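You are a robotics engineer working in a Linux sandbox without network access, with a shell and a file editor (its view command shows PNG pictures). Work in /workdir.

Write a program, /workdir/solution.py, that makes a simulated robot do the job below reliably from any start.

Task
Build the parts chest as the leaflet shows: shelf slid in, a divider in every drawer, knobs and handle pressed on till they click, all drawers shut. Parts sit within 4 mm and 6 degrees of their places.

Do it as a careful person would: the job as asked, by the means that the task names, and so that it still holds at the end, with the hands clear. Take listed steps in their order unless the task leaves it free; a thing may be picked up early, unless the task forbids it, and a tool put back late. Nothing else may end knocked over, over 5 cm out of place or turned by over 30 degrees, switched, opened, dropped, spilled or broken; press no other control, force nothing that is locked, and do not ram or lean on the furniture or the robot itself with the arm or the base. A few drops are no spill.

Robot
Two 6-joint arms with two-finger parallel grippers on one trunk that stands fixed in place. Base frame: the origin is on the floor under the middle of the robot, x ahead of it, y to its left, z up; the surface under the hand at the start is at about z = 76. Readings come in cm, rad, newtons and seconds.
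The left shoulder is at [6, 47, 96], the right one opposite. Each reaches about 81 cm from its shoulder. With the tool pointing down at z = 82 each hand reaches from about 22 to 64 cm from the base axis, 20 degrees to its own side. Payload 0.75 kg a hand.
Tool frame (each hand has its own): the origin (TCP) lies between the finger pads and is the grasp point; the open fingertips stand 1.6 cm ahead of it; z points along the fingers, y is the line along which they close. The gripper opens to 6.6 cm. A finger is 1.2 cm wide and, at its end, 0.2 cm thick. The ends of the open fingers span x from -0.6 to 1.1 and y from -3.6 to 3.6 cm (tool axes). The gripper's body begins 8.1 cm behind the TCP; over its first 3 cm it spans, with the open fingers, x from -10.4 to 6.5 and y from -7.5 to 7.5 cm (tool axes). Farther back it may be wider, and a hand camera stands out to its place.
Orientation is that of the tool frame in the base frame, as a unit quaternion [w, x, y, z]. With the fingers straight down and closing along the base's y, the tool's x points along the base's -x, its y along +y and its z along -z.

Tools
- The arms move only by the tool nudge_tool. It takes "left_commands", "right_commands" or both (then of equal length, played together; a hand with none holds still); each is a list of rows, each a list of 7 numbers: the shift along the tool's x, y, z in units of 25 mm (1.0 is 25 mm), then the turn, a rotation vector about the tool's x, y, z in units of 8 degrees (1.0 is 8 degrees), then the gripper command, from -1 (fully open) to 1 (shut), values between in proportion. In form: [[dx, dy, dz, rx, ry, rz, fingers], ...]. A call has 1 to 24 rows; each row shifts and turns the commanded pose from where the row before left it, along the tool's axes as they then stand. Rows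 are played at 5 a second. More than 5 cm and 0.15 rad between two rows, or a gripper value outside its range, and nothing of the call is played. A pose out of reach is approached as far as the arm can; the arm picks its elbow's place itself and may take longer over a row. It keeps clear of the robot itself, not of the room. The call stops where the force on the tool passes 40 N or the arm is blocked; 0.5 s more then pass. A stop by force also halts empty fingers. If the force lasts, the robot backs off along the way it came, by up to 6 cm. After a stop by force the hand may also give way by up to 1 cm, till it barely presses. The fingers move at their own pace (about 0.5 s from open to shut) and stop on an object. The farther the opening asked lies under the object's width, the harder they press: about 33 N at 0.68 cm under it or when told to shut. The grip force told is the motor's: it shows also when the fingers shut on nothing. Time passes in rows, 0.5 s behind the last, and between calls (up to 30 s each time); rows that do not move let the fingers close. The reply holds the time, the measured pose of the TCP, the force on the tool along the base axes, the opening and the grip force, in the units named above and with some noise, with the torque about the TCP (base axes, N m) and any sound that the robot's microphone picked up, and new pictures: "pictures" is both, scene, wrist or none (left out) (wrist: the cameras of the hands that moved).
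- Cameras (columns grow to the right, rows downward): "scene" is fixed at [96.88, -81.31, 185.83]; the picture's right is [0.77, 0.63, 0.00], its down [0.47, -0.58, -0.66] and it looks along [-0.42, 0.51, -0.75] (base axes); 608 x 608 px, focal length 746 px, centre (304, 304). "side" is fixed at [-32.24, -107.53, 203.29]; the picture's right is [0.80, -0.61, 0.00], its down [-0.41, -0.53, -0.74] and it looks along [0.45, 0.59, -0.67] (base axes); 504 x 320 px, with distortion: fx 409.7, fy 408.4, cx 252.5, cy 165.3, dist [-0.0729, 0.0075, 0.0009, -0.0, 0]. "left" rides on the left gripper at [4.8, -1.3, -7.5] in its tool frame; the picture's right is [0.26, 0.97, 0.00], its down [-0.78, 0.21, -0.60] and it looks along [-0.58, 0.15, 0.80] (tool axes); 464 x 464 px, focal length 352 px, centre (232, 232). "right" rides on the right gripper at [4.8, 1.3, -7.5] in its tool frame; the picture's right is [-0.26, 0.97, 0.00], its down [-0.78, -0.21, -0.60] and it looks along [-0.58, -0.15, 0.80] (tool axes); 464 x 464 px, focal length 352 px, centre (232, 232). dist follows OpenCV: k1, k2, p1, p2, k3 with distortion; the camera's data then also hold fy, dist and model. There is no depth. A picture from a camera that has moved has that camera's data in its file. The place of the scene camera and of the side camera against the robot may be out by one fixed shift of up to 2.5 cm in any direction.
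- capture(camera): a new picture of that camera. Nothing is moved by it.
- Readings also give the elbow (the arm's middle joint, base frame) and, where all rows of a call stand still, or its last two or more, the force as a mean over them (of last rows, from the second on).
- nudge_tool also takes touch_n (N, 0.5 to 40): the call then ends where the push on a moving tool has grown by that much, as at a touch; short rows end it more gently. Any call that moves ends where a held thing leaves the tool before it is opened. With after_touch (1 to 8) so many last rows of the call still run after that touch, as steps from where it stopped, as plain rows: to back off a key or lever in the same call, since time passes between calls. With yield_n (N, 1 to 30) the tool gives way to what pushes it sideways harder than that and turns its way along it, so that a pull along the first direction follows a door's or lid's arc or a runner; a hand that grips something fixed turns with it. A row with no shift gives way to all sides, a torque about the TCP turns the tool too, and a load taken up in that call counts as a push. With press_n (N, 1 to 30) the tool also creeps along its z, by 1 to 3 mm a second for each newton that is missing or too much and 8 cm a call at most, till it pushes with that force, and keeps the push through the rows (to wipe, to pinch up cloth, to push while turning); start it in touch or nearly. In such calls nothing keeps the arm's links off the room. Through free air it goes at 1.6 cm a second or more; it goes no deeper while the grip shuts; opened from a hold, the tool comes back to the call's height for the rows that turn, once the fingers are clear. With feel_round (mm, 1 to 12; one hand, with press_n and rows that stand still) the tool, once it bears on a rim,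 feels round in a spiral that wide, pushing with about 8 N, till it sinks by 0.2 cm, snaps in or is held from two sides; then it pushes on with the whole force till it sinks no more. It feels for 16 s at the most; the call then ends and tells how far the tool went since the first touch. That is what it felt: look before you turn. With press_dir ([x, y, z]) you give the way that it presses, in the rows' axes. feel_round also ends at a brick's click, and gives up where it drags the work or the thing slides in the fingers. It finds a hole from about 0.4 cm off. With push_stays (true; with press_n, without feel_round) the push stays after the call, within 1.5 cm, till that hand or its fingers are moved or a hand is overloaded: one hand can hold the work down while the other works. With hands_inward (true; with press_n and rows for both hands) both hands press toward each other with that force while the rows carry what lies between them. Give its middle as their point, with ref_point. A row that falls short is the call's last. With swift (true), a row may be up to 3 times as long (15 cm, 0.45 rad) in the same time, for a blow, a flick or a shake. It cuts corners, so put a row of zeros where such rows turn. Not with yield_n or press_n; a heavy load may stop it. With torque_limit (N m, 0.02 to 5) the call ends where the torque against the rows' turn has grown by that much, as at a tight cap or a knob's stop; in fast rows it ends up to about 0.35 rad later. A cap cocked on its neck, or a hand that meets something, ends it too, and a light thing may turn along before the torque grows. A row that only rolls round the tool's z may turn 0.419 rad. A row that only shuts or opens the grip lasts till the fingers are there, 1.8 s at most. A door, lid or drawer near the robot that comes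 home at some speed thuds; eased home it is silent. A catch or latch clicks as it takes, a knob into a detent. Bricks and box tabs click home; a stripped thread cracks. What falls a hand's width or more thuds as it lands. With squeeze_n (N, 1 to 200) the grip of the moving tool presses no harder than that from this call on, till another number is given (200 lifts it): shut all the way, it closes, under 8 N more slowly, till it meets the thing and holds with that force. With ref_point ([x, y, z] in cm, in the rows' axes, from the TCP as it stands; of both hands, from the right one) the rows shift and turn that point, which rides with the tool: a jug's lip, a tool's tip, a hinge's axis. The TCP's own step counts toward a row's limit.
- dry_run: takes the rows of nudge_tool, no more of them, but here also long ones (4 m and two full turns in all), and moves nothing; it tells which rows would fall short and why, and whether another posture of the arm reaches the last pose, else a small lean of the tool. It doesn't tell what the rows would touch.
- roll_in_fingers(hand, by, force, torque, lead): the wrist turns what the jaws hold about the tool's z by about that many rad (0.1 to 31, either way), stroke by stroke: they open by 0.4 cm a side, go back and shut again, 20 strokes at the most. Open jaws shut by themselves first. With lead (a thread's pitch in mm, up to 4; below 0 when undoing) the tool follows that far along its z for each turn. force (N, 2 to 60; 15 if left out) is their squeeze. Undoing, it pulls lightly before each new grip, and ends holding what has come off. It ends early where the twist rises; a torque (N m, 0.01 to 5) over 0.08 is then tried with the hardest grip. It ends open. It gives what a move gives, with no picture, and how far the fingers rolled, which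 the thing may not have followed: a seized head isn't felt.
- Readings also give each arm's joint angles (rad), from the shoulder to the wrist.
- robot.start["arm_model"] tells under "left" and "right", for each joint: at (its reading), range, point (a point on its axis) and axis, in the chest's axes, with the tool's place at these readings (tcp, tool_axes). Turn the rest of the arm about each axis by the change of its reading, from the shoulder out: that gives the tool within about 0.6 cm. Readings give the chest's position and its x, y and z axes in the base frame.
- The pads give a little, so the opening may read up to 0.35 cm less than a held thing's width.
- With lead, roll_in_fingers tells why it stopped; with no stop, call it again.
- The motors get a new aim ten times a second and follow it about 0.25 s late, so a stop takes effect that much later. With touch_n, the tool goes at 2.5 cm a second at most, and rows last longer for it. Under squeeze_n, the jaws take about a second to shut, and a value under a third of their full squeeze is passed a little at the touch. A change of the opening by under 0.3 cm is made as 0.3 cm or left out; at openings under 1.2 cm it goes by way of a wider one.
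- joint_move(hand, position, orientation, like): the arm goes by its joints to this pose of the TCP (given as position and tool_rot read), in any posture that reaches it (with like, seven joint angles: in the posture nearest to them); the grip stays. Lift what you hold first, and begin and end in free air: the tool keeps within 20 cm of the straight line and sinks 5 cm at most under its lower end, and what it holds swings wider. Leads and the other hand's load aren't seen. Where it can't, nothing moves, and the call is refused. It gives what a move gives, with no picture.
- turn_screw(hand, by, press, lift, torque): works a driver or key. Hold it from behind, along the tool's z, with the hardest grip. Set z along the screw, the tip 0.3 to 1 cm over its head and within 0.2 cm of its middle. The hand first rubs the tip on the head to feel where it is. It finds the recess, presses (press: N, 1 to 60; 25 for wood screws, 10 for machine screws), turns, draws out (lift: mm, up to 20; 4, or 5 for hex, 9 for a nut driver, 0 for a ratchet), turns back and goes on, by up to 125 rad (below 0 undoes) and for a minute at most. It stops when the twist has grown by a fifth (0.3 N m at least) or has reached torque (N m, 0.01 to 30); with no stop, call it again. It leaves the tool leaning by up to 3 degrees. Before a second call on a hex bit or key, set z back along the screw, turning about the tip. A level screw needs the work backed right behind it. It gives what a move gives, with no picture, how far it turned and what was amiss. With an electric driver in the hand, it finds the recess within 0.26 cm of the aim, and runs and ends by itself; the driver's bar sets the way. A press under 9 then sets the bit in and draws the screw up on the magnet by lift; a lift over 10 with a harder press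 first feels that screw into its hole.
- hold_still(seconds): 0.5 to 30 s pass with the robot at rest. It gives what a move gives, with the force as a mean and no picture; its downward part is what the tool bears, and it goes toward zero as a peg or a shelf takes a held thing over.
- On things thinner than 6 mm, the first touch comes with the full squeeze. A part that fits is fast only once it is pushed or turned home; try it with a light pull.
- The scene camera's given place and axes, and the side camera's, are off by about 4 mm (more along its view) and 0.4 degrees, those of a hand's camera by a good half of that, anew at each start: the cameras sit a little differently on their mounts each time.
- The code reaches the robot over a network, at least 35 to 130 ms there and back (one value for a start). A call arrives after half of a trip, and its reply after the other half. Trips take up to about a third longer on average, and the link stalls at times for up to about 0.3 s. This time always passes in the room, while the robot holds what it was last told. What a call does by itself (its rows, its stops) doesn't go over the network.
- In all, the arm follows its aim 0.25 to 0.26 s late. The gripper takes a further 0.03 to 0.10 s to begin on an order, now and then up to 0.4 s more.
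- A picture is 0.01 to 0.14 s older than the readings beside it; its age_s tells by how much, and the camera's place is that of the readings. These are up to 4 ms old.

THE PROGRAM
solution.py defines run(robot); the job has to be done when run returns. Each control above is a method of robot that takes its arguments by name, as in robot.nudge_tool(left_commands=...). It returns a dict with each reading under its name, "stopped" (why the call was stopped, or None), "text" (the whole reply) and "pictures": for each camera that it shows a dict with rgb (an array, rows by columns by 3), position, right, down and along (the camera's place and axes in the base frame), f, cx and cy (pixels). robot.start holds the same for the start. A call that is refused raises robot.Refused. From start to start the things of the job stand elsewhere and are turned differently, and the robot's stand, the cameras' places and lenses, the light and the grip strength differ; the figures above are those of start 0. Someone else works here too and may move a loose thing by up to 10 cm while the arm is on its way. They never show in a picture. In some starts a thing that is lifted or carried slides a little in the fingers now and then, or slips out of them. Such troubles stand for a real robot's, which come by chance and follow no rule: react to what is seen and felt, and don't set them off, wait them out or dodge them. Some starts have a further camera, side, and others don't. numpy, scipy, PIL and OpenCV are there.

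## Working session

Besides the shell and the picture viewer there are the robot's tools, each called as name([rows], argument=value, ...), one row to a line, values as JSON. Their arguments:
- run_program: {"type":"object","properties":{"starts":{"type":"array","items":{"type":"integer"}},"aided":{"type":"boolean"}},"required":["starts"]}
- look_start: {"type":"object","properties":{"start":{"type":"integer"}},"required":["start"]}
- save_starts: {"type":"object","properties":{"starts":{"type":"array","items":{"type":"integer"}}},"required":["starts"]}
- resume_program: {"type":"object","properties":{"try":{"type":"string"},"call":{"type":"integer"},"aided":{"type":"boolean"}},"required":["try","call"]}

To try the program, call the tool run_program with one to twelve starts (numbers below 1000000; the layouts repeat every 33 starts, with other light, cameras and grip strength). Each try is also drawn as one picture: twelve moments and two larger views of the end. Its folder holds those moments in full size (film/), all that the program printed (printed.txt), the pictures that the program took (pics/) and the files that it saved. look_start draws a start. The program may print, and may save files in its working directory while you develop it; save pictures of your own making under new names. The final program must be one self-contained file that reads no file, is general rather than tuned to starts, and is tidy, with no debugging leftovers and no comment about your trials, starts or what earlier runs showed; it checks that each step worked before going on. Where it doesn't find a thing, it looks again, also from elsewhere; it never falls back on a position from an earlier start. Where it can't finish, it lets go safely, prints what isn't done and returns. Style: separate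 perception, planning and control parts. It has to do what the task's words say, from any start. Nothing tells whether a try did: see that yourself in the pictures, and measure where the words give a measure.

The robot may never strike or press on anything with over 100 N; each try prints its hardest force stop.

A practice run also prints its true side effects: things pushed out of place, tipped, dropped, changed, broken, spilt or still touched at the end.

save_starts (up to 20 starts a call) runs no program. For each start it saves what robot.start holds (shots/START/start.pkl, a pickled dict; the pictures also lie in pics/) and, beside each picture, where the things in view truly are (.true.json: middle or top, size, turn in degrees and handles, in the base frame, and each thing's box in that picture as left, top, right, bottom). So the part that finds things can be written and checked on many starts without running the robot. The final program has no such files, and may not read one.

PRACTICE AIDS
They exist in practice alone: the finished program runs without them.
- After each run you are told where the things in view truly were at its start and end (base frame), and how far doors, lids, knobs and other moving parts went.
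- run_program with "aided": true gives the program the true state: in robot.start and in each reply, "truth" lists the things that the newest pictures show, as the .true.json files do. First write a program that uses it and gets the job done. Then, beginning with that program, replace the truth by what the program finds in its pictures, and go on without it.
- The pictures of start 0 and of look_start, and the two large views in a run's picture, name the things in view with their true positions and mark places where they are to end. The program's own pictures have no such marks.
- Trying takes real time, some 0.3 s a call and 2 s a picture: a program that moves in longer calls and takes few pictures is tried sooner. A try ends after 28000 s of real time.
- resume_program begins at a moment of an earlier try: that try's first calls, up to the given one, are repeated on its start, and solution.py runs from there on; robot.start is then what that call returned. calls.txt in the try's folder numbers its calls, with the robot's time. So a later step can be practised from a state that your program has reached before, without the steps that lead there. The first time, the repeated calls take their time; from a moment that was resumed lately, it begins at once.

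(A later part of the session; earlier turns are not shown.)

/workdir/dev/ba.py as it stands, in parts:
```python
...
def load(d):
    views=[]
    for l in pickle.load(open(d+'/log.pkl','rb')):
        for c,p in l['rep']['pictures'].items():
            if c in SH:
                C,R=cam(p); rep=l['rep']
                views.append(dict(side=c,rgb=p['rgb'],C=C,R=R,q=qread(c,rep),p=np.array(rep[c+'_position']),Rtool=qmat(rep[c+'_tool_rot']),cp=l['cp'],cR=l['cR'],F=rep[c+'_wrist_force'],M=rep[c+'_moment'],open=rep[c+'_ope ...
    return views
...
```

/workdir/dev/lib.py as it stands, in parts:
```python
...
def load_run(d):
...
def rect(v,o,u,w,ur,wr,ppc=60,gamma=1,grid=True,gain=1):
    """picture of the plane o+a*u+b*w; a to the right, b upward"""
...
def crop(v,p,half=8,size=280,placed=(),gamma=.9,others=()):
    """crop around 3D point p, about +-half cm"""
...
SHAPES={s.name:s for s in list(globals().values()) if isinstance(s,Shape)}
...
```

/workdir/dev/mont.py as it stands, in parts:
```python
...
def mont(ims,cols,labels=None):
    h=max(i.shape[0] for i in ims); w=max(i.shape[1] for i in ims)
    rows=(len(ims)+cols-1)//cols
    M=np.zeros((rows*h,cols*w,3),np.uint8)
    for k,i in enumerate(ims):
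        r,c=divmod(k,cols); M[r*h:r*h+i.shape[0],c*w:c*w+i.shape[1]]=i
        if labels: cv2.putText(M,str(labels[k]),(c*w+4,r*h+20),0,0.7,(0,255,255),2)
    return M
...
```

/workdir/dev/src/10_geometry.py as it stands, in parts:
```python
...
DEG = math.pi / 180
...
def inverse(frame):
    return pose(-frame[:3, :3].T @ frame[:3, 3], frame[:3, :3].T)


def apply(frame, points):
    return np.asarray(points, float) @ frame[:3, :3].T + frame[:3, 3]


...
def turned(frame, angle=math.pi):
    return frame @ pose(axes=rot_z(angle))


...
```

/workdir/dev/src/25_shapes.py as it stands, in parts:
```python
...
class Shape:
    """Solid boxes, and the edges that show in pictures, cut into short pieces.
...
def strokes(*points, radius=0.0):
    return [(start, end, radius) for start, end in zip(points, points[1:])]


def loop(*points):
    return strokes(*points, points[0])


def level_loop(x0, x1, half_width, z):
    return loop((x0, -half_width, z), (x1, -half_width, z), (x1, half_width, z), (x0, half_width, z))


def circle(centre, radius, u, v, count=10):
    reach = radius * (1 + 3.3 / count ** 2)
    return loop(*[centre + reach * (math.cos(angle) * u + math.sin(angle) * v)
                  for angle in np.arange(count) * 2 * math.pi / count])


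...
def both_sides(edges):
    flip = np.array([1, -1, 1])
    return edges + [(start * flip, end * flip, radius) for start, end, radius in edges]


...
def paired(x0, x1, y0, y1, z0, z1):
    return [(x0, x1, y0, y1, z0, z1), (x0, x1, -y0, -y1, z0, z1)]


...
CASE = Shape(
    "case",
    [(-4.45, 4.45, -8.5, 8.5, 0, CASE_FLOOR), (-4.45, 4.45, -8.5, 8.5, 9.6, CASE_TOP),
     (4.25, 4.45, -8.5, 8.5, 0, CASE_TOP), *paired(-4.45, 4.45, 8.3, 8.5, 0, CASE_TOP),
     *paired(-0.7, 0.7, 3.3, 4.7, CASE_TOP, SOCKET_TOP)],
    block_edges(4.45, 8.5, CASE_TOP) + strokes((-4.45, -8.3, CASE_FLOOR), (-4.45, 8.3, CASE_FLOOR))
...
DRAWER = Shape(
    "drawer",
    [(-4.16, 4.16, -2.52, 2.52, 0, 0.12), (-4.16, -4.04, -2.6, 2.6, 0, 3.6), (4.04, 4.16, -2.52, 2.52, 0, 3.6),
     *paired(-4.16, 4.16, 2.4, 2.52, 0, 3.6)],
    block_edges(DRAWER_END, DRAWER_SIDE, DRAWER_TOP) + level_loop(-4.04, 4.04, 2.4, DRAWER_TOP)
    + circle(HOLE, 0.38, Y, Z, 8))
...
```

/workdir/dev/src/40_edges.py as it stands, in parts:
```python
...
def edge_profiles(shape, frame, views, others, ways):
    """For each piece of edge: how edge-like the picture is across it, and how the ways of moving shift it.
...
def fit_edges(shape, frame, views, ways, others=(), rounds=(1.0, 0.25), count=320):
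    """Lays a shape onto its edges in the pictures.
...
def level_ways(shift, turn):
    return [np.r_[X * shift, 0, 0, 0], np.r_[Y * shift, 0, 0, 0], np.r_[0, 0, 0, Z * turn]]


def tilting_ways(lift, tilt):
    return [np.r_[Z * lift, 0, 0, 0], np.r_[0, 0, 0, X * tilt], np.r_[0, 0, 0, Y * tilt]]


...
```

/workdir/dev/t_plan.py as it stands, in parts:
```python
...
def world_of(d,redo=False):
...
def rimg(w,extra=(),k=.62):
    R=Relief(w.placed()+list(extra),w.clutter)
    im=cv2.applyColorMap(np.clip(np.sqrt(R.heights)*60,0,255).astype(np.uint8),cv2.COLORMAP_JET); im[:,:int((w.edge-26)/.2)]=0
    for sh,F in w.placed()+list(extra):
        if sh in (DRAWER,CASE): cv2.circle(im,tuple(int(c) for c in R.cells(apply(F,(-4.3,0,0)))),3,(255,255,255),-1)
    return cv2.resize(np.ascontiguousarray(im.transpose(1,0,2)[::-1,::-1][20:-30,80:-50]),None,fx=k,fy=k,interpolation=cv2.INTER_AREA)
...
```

```bash
cd /workdir/dev; cat lib.py t_plan.py mont.py; ls ../runs | tr '\n' ' '; ls ../runs/*/world.pkl | wc -l; cat ../shots/11/pics/*scene.true.json | head -c 1200
```

```text
import os
os.environ.setdefault('OPENBLAS_NUM_THREADS','1')
import glob,pickle,time,sys,json
for _f in sorted(glob.glob('/workdir/dev/src/*.py')): exec(compile(open(_f).read(),_f,'exec'))
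from mont import mont
np.set_printoptions(precision=2,suppress=True,linewidth=200)
def start_of(s): return pickle.load(open(f'/workdir/shots/{s%33}/start.pkl','rb'))
def log_views(d,arms):
    V=[]
    for l in pickle.load(open(d+'/log.pkl','rb')):
        c=l['side']; rep=l['rep']
        if c in rep['pictures']: V.append(View(rep['pictures'][c],arms[c],arms[c].motor_angles(rep),rep[c+'_opening']))
    return V
def load_run(d):
    D=pickle.load(open(d+'/dump.pkl','rb')); s=int(d.rstrip('/').split('start')[-1])
    arms={k:Arm(k,start_of(s)) for k in SIDES}
    for k in arms: arms[k].set_calibration(D['cal'][k])
    V={}
    for tag,L in D['saved'].items():
        V[tag]=[]
        for e in L:
            rgb=cv2.imdecode(e['png'],1); pic=dict(rgb=rgb,f=e['f'],cx=rgb.shape[1]/2,cy=rgb.shape[0]/2)
            if e['side']: v=View(pic,arms[e['side']],e['motors'],e['opening'])
            else:
                C=e['camera']; v=View(dict(pic,right=C[:3,0],down=C[:3,1],along=C[:3,2],position=C[:3,3]))
            v.call=e['call']; V[tag].append(v)
    for k,a in arms.items():
        if 'white' in D: a.bench_colour=D['white'][k]
        elif 'tour' in V: a.bench_colour=bench_colour([v for v in V['tour'] if v.arm is a])
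    return D,arms,V
def bgr(v,scale=1,gamma=1):
    im=(255*(v.rgb[...,::-1]/255.)**gamma).astype(np.uint8)
    return cv2.resize(im,None,fx=scale,fy=scale,interpolation=cv2.INTER_CUBIC) if scale!=1 else im.copy()
def flip(im): return cv2.rotate(im,cv2.ROTATE_180)
def rect(v,o,u,w,ur,wr,ppc=60,gamma=1,grid=True,gain=1):
    """picture of the plane o+a*u+b*w; a to the right, b upward"""
    o,u,w=map(lambda a:np.array(a,float),(o,u,w))
    a=np.arange(ur[0],ur[1],1/ppc); b=np.arange(wr[1],wr[0],-1/ppc)
    P=o+a[None,:,None]*u+b[:,None,None]*w
    px,_=v.project(P)
    im=cv2.remap(np.clip(bgr(v,1,gamma)*float(gain),0,255).astype(np.uint8),px[...,0].astype(np.float32),px[...,1].astype(np.float32),cv2.INTER_CUBIC)
    if grid:
        for x in np.arange(np.ceil(ur[0]),ur[1]):
            for y in np.arange(np.ceil(wr[0]),wr[1]):
                c=(int(round((x-ur[0])*ppc)),int(round((wr[1]-y)*ppc)))
                cv2.drawMarker(im,c,(255,255,0) if x and y else (0,0,255),cv2.MARKER_CROSS,7,1)
    return im
def draw(v,placed,scale=2,gamma=.8,im=None,mask=False,others=()):
    im=bgr(v,scale,gamma) if im is None else im
    if mask:
        for c in cv2.findContours(cv2.resize(v.clear,None,fx=scale,fy=scale,interpolation=0),cv2.RETR_LIST,cv2.CHAIN_APPROX_SIMPLE)[0]: cv2.polylines(im,[c],True,(255,0,255),1)
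    for sh,F in placed:
        P,S=seen_pieces(sh,F,v,Solids([(sh,F)]*sh.opaque+list(others)))
        for a,b in zip(v.project(P-S*.3)[0],v.project(P+S*.3)[0]):
            cv2.line(im,tuple(((a+.5)*scale*16-8).astype(int).tolist()),tuple(((b+.5)*scale*16-8).astype(int).tolist()),(0,255,255),1,cv2.LINE_AA,4)
    return im
def desc(F): return np.r_[F[:3,3],yaw_of(F)/DEG,np.degrees(np.arccos(np.clip(F[2,2],-1,1)))]
def crop(v,p,half=8,size=280,placed=(),gamma=.9,others=()):
    """crop around 3D point p, about +-half cm"""
    c,d=v.project(np.array(p,float)); r=half*v.focal/d; k=size/(2*r)
    M=np.array([[k,0,size/2-k*c[0]],[0,k,size/2-k*c[1]]])
    im=cv2.warpAffine(bgr(v,1,gamma),M,(size,size),flags=cv2.INTER_CUBIC)
    for sh,F in placed:
        P,S=seen_pieces(sh,F,v,Solids([(sh,F)]*sh.opaque+list(others)))
        for a,b in zip(v.project(P-S*.25)[0],v.project(P+S*.25)[0]):
            cv2.line(im,tuple(((a*k+M[:,2])*16).astype(int).tolist()),tuple(((b*k+M[:,2])*16).astype(int).tolist()),(0,255,255),1,cv2.LINE_AA,4)
    return flip(im)
SHAPES={s.name:s for s in list(globals().values()) if isinstance(s,Shape)}
def things_of(d): return [(SHAPES[n],F) for n,F in pickle.load(open(d+'/things.pkl','rb'))]
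from lib import *
def world_of(d,redo=False):
    f=d+'/world.pkl'
    if redo or not os.path.exists(f):
        D,arms,V=load_run(d); T,e,c=find_things(V['tour'])
        pickle.dump(([(s.name,F) for s,F in T],e,c,{k:a.calibration for k,a in arms.items()}),open(f,'wb'))
    T,e,c,cal=pickle.load(open(f,'rb'))
    arms={k:Arm(k,start_of(int(d.split('start')[-1]))) for k in SIDES}
    for k in arms: arms[k].set_calibration(cal[k])
    return World([Thing(SHAPES[n],F) for n,F in T],e,c),arms
def rimg(w,extra=(),k=.62):
    R=Relief(w.placed()+list(extra),w.clutter)
    im=cv2.applyColorMap(np.clip(np.sqrt(R.heights)*60,0,255).astype(np.uint8),cv2.COLORMAP_JET); im[:,:int((w.edge-26)/.2)]=0
    for sh,F in w.placed()+list(extra):
        if sh in (DRAWER,CASE): cv2.circle(im,tuple(int(c) for c in R.cells(apply(F,(-4.3,0,0)))),3,(255,255,255),-1)
    return cv2.resize(np.ascontiguousarray(im.transpose(1,0,2)[::-1,::-1][20:-30,80:-50]),None,fx=k,fy=k,interpolation=cv2.INTER_AREA)
if __name__=='__main__':
    ims=[]
    for s in range(12):
        w,arms=world_of(f'/workdir/runs/008_start{s}',True); ims.append(rimg(w))
        out=[round(w.edge,1)]
        for sh,G in ((CASE,CASE_GRIPS),(SHELF,SHELF_GRIPS),(DRAWER,DRAWER_GRIPS),(KNOB,KNOB_GRIPS)):
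            out.append(sh.name[:2])
            for t in w.all(sh):
                R=w.relief(t); c=[grip_costs(a,R,t.frame[None],G).min() for a in arms.values()]
                out.append('LR'[np.argmin(c)]+f'{min(c):.0f}')
        print(s,*out)
    cv2.imwrite('../v/a.png',mont(ims,4,range(12)))
import cv2, numpy as np, sys
def mont(ims,cols,labels=None):
    h=max(i.shape[0] for i in ims); w=max(i.shape[1] for i in ims)
    rows=(len(ims)+cols-1)//cols
    M=np.zeros((rows*h,cols*w,3),np.uint8)
    for k,i in enumerate(ims):
        r,c=divmod(k,cols); M[r*h:r*h+i.shape[0],c*w:c*w+i.shape[1]]=i
        if labels: cv2.putText(M,str(labels[k]),(c*w+4,r*h+20),0,0.7,(0,255,255),2)
    return M
if __name__=='__main__':
    for j,rg in enumerate([range(1,10),range(10,19),range(19,28),range(28,33)]):
        ims=[cv2.imread(f'shots/{s}/pics/000_scene.png') for s in rg]
        cv2.imwrite(f'v/m{j}.png',mont(ims,3,list(rg)))
003_start0 004_start0 004_start31 004_start4 004_start9 005_start0 005_start4 006_start31 007_start31 008_start0 008_start1 008_start10 008_start11 008_start2 008_start3 008_start4 008_start5 008_start6 008_start7 008_start8 008_start9 009_start0 009_start12 009_start13 009_start14 010_start0 011_start4 012_start4 013_start11 014_start11 015_start11 13
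{"time_s": 0.0, "things": [{"name": "chest case", "centre": [59.9, -9.0, 81.3], "size": [17.0, 8.9, 10.7], "yaw": -87.0, "tilt": 0, "foot_top_z": [76.0, 86.7], "box": [254, 185, 346, 311]}, {"name": "ribbed shelf", "centre": [66.8, -37.7, 78.3], "size": [16.4, 8.4, 1.5], "yaw": -71.0, "tilt": 0, "foot_top_z": [77.6, 79.1], "box": [308, 111, 359, 173]}, {"name": "small steel drawer", "centre": [47.4, 35.4, 77.8], "size": [5.2, 3.6, 8.4], "yaw": -87.0, "tilt": 90, "foot_top_z": [76.0, 79.6], "box": [198, 496, 273, 564]}, {"name": "drawer divider", "centre": [52.6, -29.1, 78.4], "size": [0.2, 4.7, 3.2], "yaw": -87.0, "tilt": 0, "foot_top_z": [76.8, 80.0], "box": [372, 182, 398, 197]}, {"name": "small steel drawer", "centre": [43.8, 23.4, 77.8], "size": [5.2, 3.6, 8.4], "yaw": -73.0, "tilt": 90, "foot_top_z": [76.0, 79.6], "box": [267, 437, 332, 489]}, {"name": "drawer divider", "centre": [52.8, -32.3, 78.4], "size": [0.2, 4.7, 3.2], "yaw": -87.0, "tilt": 0, "foot_top_z": [76.8, 80.0], "box": [378, 170, 404, 185]}, {"name": "small steel drawer", "centre": [45.9, 11.5, 77.8], "size": [5.2, 3.6, 8.4], "yaw": -62.0, "tilt": 90, "foot_top_z": [76.0, 79.6], "box": [295, 367, 352, 409]}, {"n
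```

```bash
cd /workdir/dev; cat > /tmp/lay.py <<'E'
from t_plan import *
have={int(d.split('start')[-1])%33:d for d in sorted(glob.glob('/workdir/runs/0*_start*'),reverse=True) if os.path.exists(d+'/world.pkl')}
ns=sorted(have)[:12]
cv2.imwrite('../v/a.png',mont([rimg(world_of(have[n])[0]) for n in ns],3,ns))
E
PYTHONPATH=. python3 /tmp/lay.py
```

```text
Traceback (most recent call last):
  File "/tmp/lay.py", line 1, in <module>
    from t_plan import *
  File "/workdir/dev/t_plan.py", line 1, in <module>
    from lib import *
  File "/workdir/dev/lib.py", line 4, in <module>
    for _f in sorted(glob.glob('/workdir/dev/src/*.py')): exec(compile(open(_f).read(),_f,'exec'))
                                                          ~~~~^^^^^^^^^^^^^^^^^^^^^^^^^^^^^^^^^^^^
  File "/workdir/dev/src/00_head.py", line 7, in <module>
    import cv2
ModuleNotFoundError: No module named 'cv2'
```

View /workdir/v/a.png

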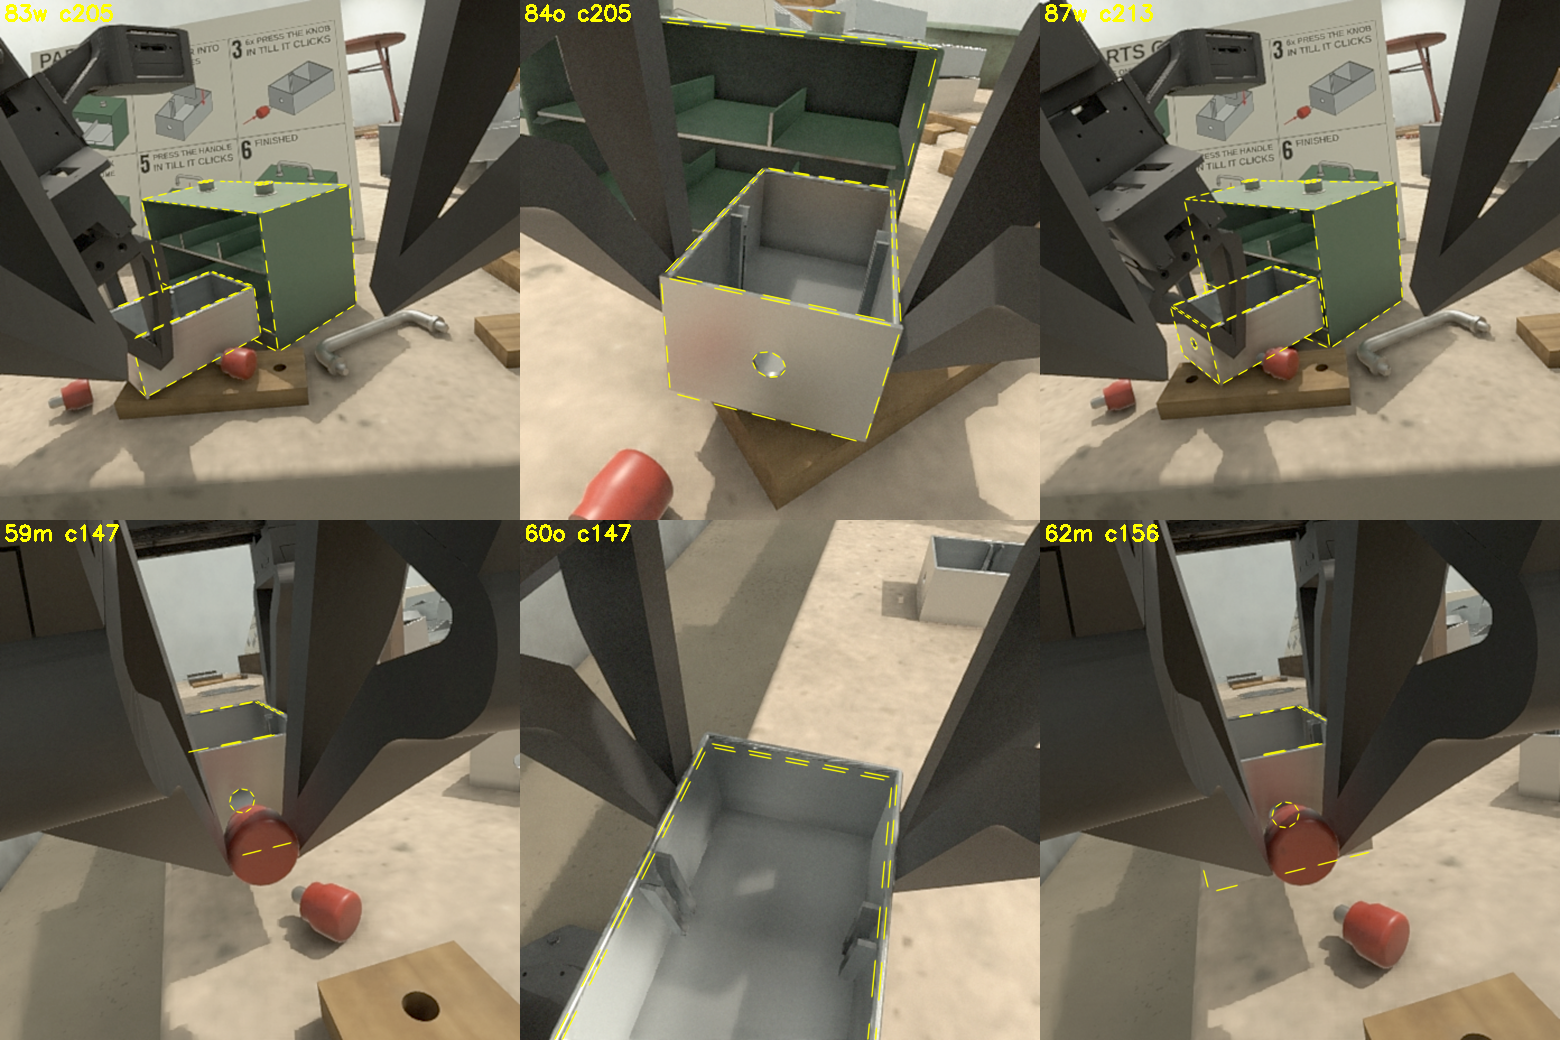

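```bash
cd /workdir/dev; cp /tmp/lay.py lay.py; python3 lay.py
```

```text
(no output)
```

View /workdir/v/a.png

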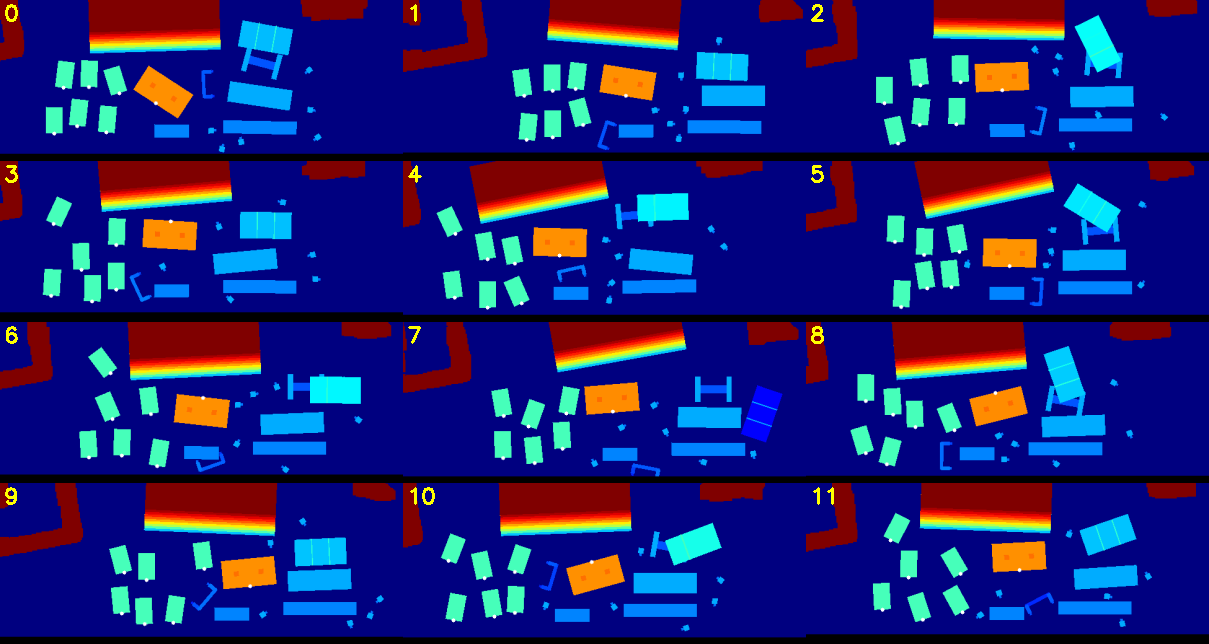

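```bash
cd /workdir/dev; cat > /tmp/q.py <<'E'
import sys; sys.path.insert(0,'/workdir/dev')
from lib import *
D,arms,V=load_run('/workdir/runs/014_start11')
F=D['fits']
print([(i,t,V[t][k].call,[n for n,_ in pl]) for i,(t,k,pl) in enumerate(F) if any(n=='drawer' for n,_ in pl)][:26])
ys=[t['yaw'] for s in range(33) for t in json.load(open(glob.glob(f'/workdir/shots/{s}/pics/*scene.true.json')[0]))['things'] if 'steel drawer' in t['name']]
print(len(ys),min(ys),max(ys))
def g(i,name):
    t,k,pl=F[i]; return V[t][k],dict(pl)[name]
ims=[]
v,f=g(84,'drawer')
ims.append(crop(v,apply(f,(0.3,0,2.2)),3.5,600,gamma=.7))
v,f=g(60,'drawer')
ims.append(crop(v,apply(f,(0.3,2.2,2.8)),1.6,600,gamma=.7))
cv2.imwrite('/workdir/v/a.png',mont(ims,2))
E
python3 /tmp/q.py
```

```text
[(20, 'm', 61, ['drawer']), (21, 'h', 70, ['drawer']), (22, 'h', 71, ['drawer']), (26, 'm', 86, ['drawer']), (27, 'w', 86, ['divider', 'drawer']), (28, 'o', 86, ['divider', 'drawer']), (30, 'm', 93, ['drawer']), (31, 'w', 93, ['divider', 'drawer']), (32, 'o', 93, ['divider', 'drawer']), (34, 'm', 97, ['drawer']), (35, 'w', 97, ['divider', 'drawer']), (36, 'o', 97, ['divider', 'drawer']), (38, 'm', 99, ['drawer']), (39, 'w', 99, ['divider', 'drawer']), (40, 'o', 99, ['divider', 'drawer']), (42, 'm', 101, ['drawer']), (43, 'w', 101, ['divider', 'drawer']), (44, 'o', 101, ['divider', 'drawer']), (45, 'm', 105, ['drawer']), (46, 'div', 105, ['drawer', 'divider']), (47, 'm', 107, ['drawer']), (48, 'h', 112, ['drawer']), (49, 'h', 114, ['drawer']), (52, 'm', 128, ['drawer']), (53, 'h', 136, ['drawer']), (54, 'h', 138, ['drawer'])]
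198 -129.0 -52.0
```

View /workdir/v/a.png

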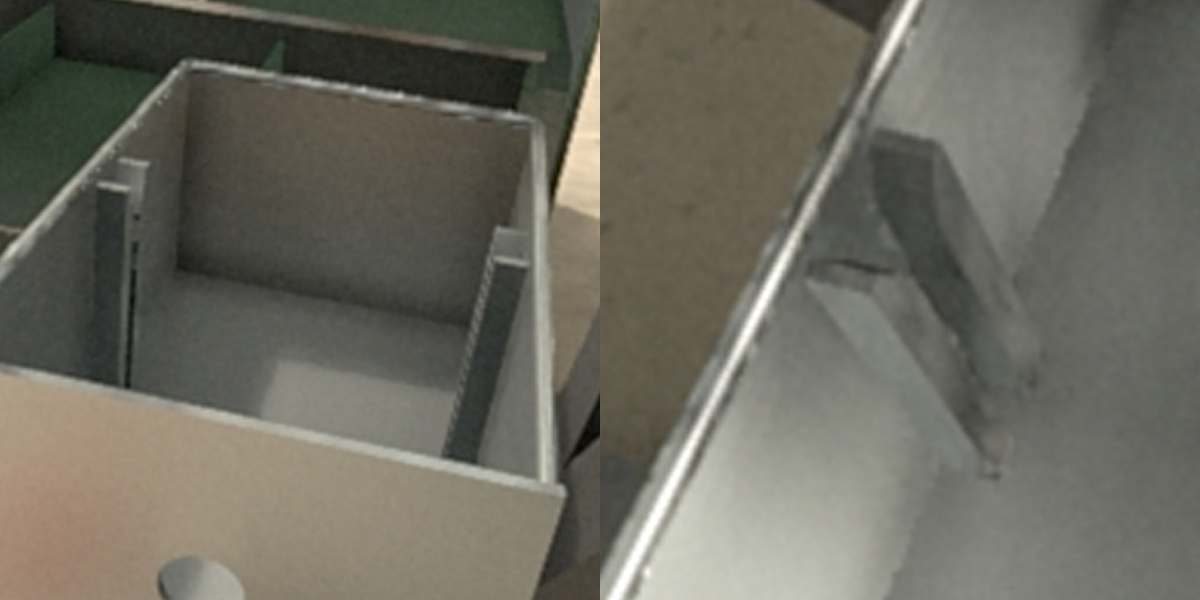

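```bash
cd /workdir/dev; cat > /tmp/q.py <<'E'
import sys; sys.path.insert(0,'/workdir/dev')
from lib import *
D,arms,V=load_run('/workdir/runs/014_start11')
F=D['fits']
def g(i,name):
    t,k,pl=F[i]; return V[t][k],dict(pl)[name]
ims=[]
v,f=g(28,'drawer'); f=turned(fit_edges(DRAWER,f,[v],level_ways(.2,2*DEG)+tilting_ways(.1,.5*DEG))[0])
eye=apply(inverse(f),v.camera[:3,3]); print(eye)
s=-np.sign(eye[1])
ims.append(rect(v,apply(f,(0,s*2.4,0)),f[:3,0],f[:3,2],(-1.5,2),(-.3,4),100,.7))
ims.append(rect(v,apply(f,(0,s*2.05,0)),f[:3,0],f[:3,2],(-1.5,2),(-.3,4),100,.7))
v,f=g(84,'drawer')
ims.append(rect(v,apply(f,(0,0,0)),-f[:3,1],f[:3,2],(-3,3),(-.3,4),100,.7))
v,c=g(84,'case'); c=fit_edges(CASE,c,[v],level_ways(.2,1*DEG)+tilting_ways(.1,.5*DEG),[(DRAWER,f)])[0]
print(apply(inverse(c),v.camera[:3,3]))
big=rect(v,apply(c,(-4.45,0,0)),-c[:3,1],c[:3,2],(-9,9),(-.5,10.5),60,.55)
M=mont(ims,3); out=np.zeros((M.shape[0]+big.shape[0],1400,3),np.uint8); out[:430,:700]=M[:,:1200][:,np.r_[0:350,600:950]]; out[:430,700:1300]=ims[2]; out[430:,:big.shape[1]]=big
cv2.imwrite('/workdir/v/a.png',out)
E
python3 /tmp/q.py
```

```text
[-1.22 -6.11 15.63]
[-19.97  -6.23   9.89]
```

View /workdir/v/a.png

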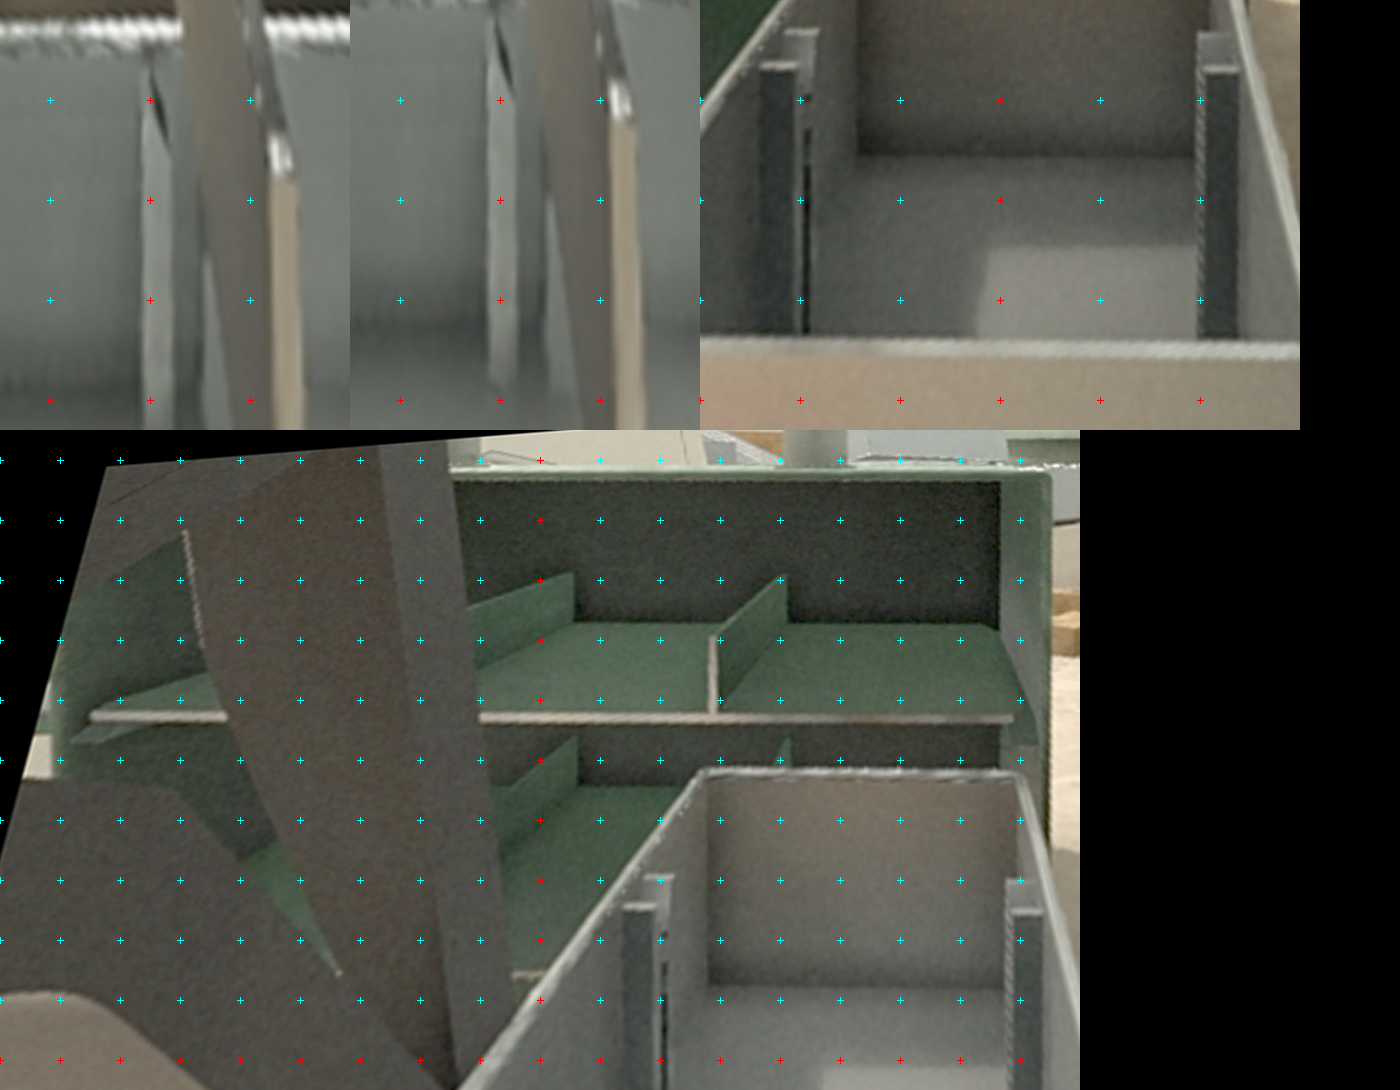

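```bash
cd /workdir/dev; cat > /tmp/q.py <<'E'
import sys; sys.path.insert(0,'/workdir/dev')
from lib import *
D,arms,V=load_run('/workdir/runs/014_start11')
F=D['fits']
print([(i,t,V[t][k].call) for i,(t,k,pl) in enumerate(F[:20])])
def g(i,name):
    t,k,pl=F[i]; return V[t][k],dict(pl).get(name)
v,c=g(19,'case'); c=g(18,'case')[1]
print(apply(inverse(c),v.camera[:3,3]))
ims=[crop(v,apply(c,(-3,0,4)),10,700,gamma=.55)]
i=[i for i,(t,k,pl) in enumerate(F) if t=='m' and pl[0][0]=='case'][0]
v,c=g(i,'case'); print(i,apply(inverse(c),v.camera[:3,3]))
p=min([(0,4,10.7),(0,-4,10.7)],key=lambda p:np.linalg.norm(apply(c,p)-v.camera[:3,3]))
ims.append(crop(v,apply(c,p),1.6,700,gamma=.8))
cv2.imwrite('/workdir/v/a.png',mont(ims,2))
E
python3 /tmp/q.py
```

```text
[(0, 'm', 23), (1, 'h', 32), (2, 'h', 35), (3, 'm', 35), (4, 'w', 35), (5, 'o', 35), (6, 'h', 39), (7, 'm', 39), (8, 'w', 39), (9, 'o', 39), (10, 'h', 43), (11, 'm', 43), (12, 'w', 43), (13, 'o', 43), (14, 'h', 46), (15, 'm', 46), (16, 'w', 46), (17, 'o', 46), (18, 'm', 59), (19, 'home', 59)]
[-18.42   0.85  12.69]
3 [-15.4   20.29  14.61]
```

View /workdir/v/a.png

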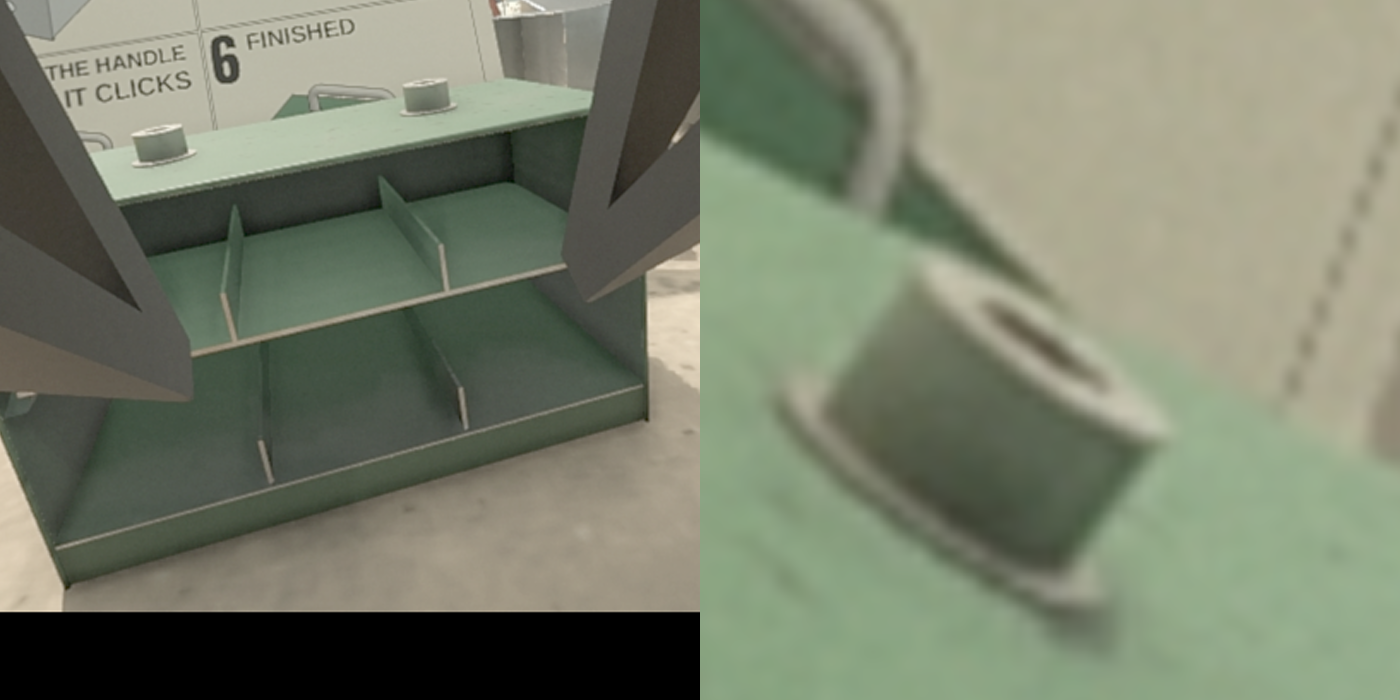

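```bash
cd /workdir/dev; cat > /tmp/q.py <<'E'
import sys; sys.path.insert(0,'/workdir/dev')
from lib import *
D,arms,V=load_run('/workdir/runs/014_start11')
F=D['fits']
def g(i,name):
    t,k,pl=F[i]; return V[t][k],dict(pl).get(name)
v,c=g(18,'case')
c,s,n=fit_edges(CASE,c,[v],level_ways(.1,.6*DEG)+tilting_ways(.1,.6*DEG)); print(s,n,apply(inverse(c),v.camera[:3,3]))
a=rect(v,apply(c,(-4.45,0,0)),-c[:3,1],c[:3,2],(-9,9),(-.5,10.5),75,.55)
cv2.imwrite('/workdir/v/a.png',a)
E
python3 /tmp/q.py
```

```text
0.9798657298088074 78 [-18.37   0.7   13.05]
```

View /workdir/v/a.png

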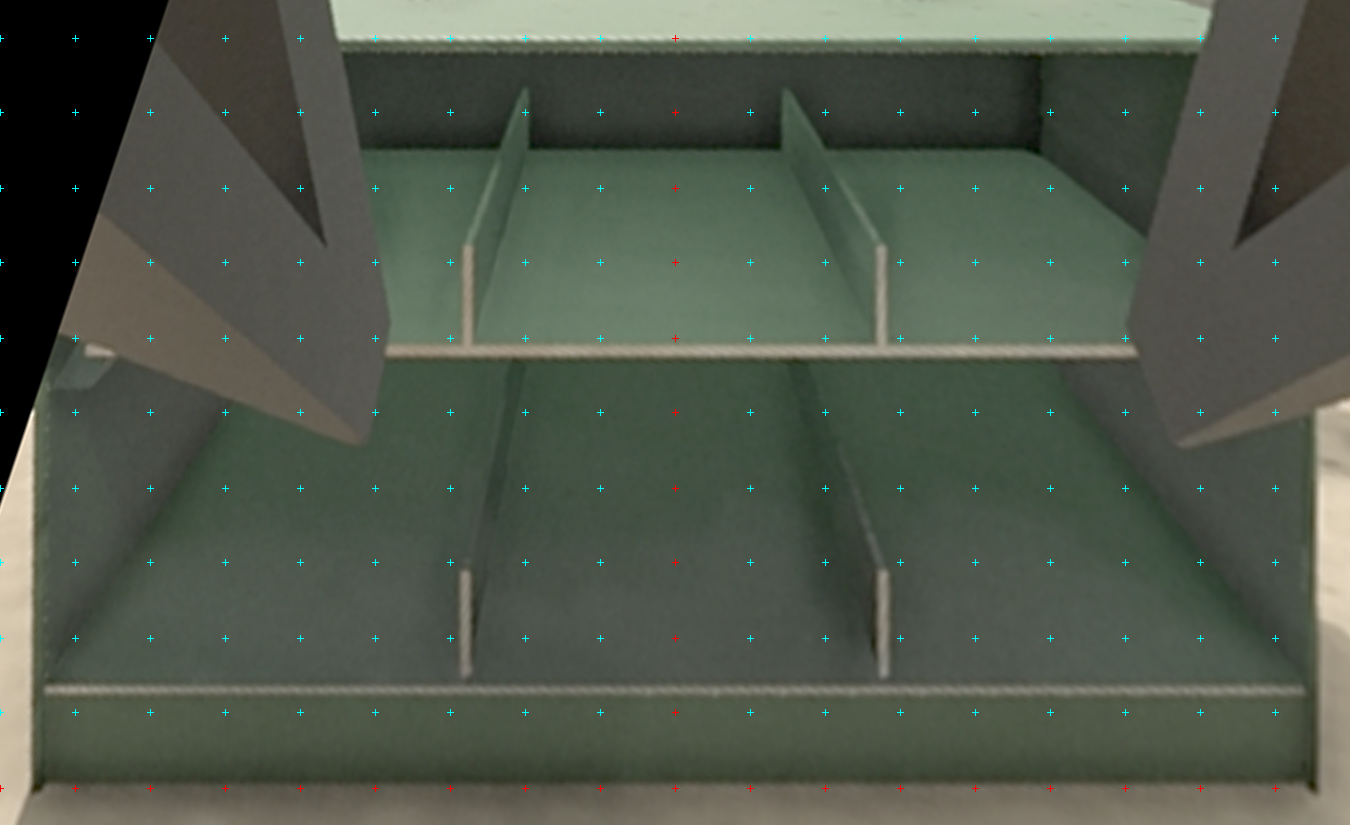

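```bash
cd /workdir/dev; cat > /tmp/q.py <<'E'
import sys; sys.path.insert(0,'/workdir/dev')
from lib import *
from scipy.optimize import minimize
# parametric case; alternate pose fits and parameter scans over many near views
def model(p):
    T,F,Ld,W,R,xs,Fb=p['T'],p['F'],p['L'],p['W'],p['R'],p['xs'],p['B']
    def face(x,y0,y1,z0,z1): return loop((x,y0,z0),(x,y1,z0),(x,y1,z1),(x,y0,z1))
    E=dict(T=level_loop(-4.45,4.45,8.5,T),U=strokes((-4.45,-W,p['U']),(-4.45,W,p['U'])),
       out=both_sides([((x,8.5,0),(x,8.5,T),0.) for x in(-4.45,4.45)]+strokes((-4.45,8.5,0),(4.45,8.5,0))),
       B=strokes((Fb,-W,0),(Fb,W,0)),
       F=[e for z in (F,F-.12) for e in strokes((-4.45,-W,z),(-4.45,W,z))],
       R=both_sides([e for y in (R-.06,R+.06) for e in strokes((p['xr'],y,F),(p['xr'],y,F+1.38))]),
       W=both_sides(strokes((-4.45,W,F),(-4.45,W,T))),
       S=both_sides(circle((0,4,10.7),0.7,X,Y,8)+circle((0,4,10.7),0.33,X,Y,6)))
    sh=[e for z in (Ld,Ld+.12) for e in strokes((xs,-7.9,z),(xs,7.9,z))]+both_sides([e for y in (R-.06,R+.06) for e in strokes((xs,y,Ld+.12),(xs,y,Ld+1.5))])+both_sides(strokes((xs+8.4,0,Ld+.12),(xs+8.4,7.9,Ld+.12)))
    boxes=[(-4.45,4.45,-8.5,8.5,0,F),(-4.45,4.45,-8.5,8.5,p['U'],T),(4.3,4.45,-8.5,8.5,0,T),*paired(-4.45,4.45,W,8.5,0,T)]
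    e=sum(E.values(),[])
    return Shape('a',boxes,e,1.2),Shape('b',boxes+[(xs,xs+8.4,-8.2,8.2,Ld,Ld+.12)],e+sh,1.2)
S=[]
for run in ('014_start11','013_start11','012_start4'):
    D,arms,V=load_run('/workdir/runs/'+run); F=D['fits']; home=min([V[t][k].call for t,k,pl in F if t=='home']+[999])
    for i,(t,k,pl) in enumerate(F):
        v=V[t][k]; d=dict(pl)
        if 'case' in d and t in('m','o') and v.opening>3 and np.linalg.norm(v.camera[:3,3]-d['case'][:3,3])<34:
            if any(abs(v.motors-s[0].motors).max()<.01 for s in S): continue
            oth=[(SHAPES[n],f) for n,f in pl if n=='drawer']
            S.append([v,d['case'],int(v.call>=home),oth]); print(run,i,apply(inverse(d['case']),v.camera[:3,3]),S[-1][2])
p=dict(T=9.9,U=9.75,F=1.38,L=5.52,W=8.35,R=2.79,xs=-4.15,B=-4.4,xr=-4.3)
def score(p):
    M=model(p); return sum(edge_profiles(M[s],f,[v],o,np.zeros((1,6)))[0][:,40].sum() for v,f,s,o in S)
for it in range(4):
    M=model(p)
    for s in S: s[1]=fit_edges(M[s[2]],s[1],[s[0]],level_ways(.12,.4*DEG)+tilting_ways(.1,.12*DEG),s[3],(1,.3))[0]
    for k in p:
        ds=np.arange(-.12,.121,.03); sc=[score({**p,k:p[k]+d}) for d in ds]; p[k]+=ds[np.argmax(sc)]
    print({k:round(float(x),2) for k,x in p.items()},round(score(p),1),[round(s[1][2,3],2) for s in S])
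E
python3 /tmp/q.py
```

```text
014_start11 3 [-15.4   20.29  14.61] 0
014_start11 18 [-18.42   0.85  12.69] 1
014_start11 72 [ -6.04 -11.42  17.82] 1
014_start11 80 [-21.18  -7.01   9.66] 1
014_start11 84 [-20.04  -6.57  10.13] 1
014_start11 88 [-18.84  -5.93   9.89] 1
014_start11 92 [-13.12  -6.98   9.74] 1
014_start11 93 [-21.76  -3.49  11.06] 1
{'T': 9.87, 'U': 9.78, 'F': 1.38, 'L': 5.52, 'W': 8.47, 'R': 2.79, 'xs': -4.15, 'B': -4.37, 'xr': -4.36} 538.7 [np.float64(75.81), np.float64(75.83), np.float64(75.85), np.float64(75.93), np.float64(75.88), np.float64(75.91), np.float64(75.89), np.float64(76.19)]
{'T': 9.87, 'U': 9.78, 'F': 1.38, 'L': 5.52, 'W': 8.53, 'R': 2.79, 'xs': -4.15, 'B': -4.37, 'xr': -4.33} 554.2 [np.float64(75.81), np.float64(75.85), np.float64(75.86), np.float64(75.93), np.float64(75.92), np.float64(75.91), np.float64(75.9), np.float64(76.18)]
{'T': 9.87, 'U': 9.78, 'F': 1.38, 'L': 5.52, 'W': 8.53, 'R': 2.79, 'xs': -4.15, 'B': -4.37, 'xr': -4.33} 563.6 [np.float64(75.82), np.float64(75.85), np.float64(75.86), np.float64(75.93), np.float64(75.92), np.float64(75.91), np.float64(75.9), np.float64(76.16)]
{'T': 9.87, 'U': 9.81, 'F': 1.38, 'L': 5.52, 'W': 8.53, 'R': 2.79, 'xs': -4.15, 'B': -4.37, 'xr': -4.33} 566.0 [np.float64(75.82), np.float64(75.85), np.float64(75.86), np.float64(75.93), np.float64(75.93), np.float64(75.91), np.float64(75.69), np.float64(76.16)]
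```

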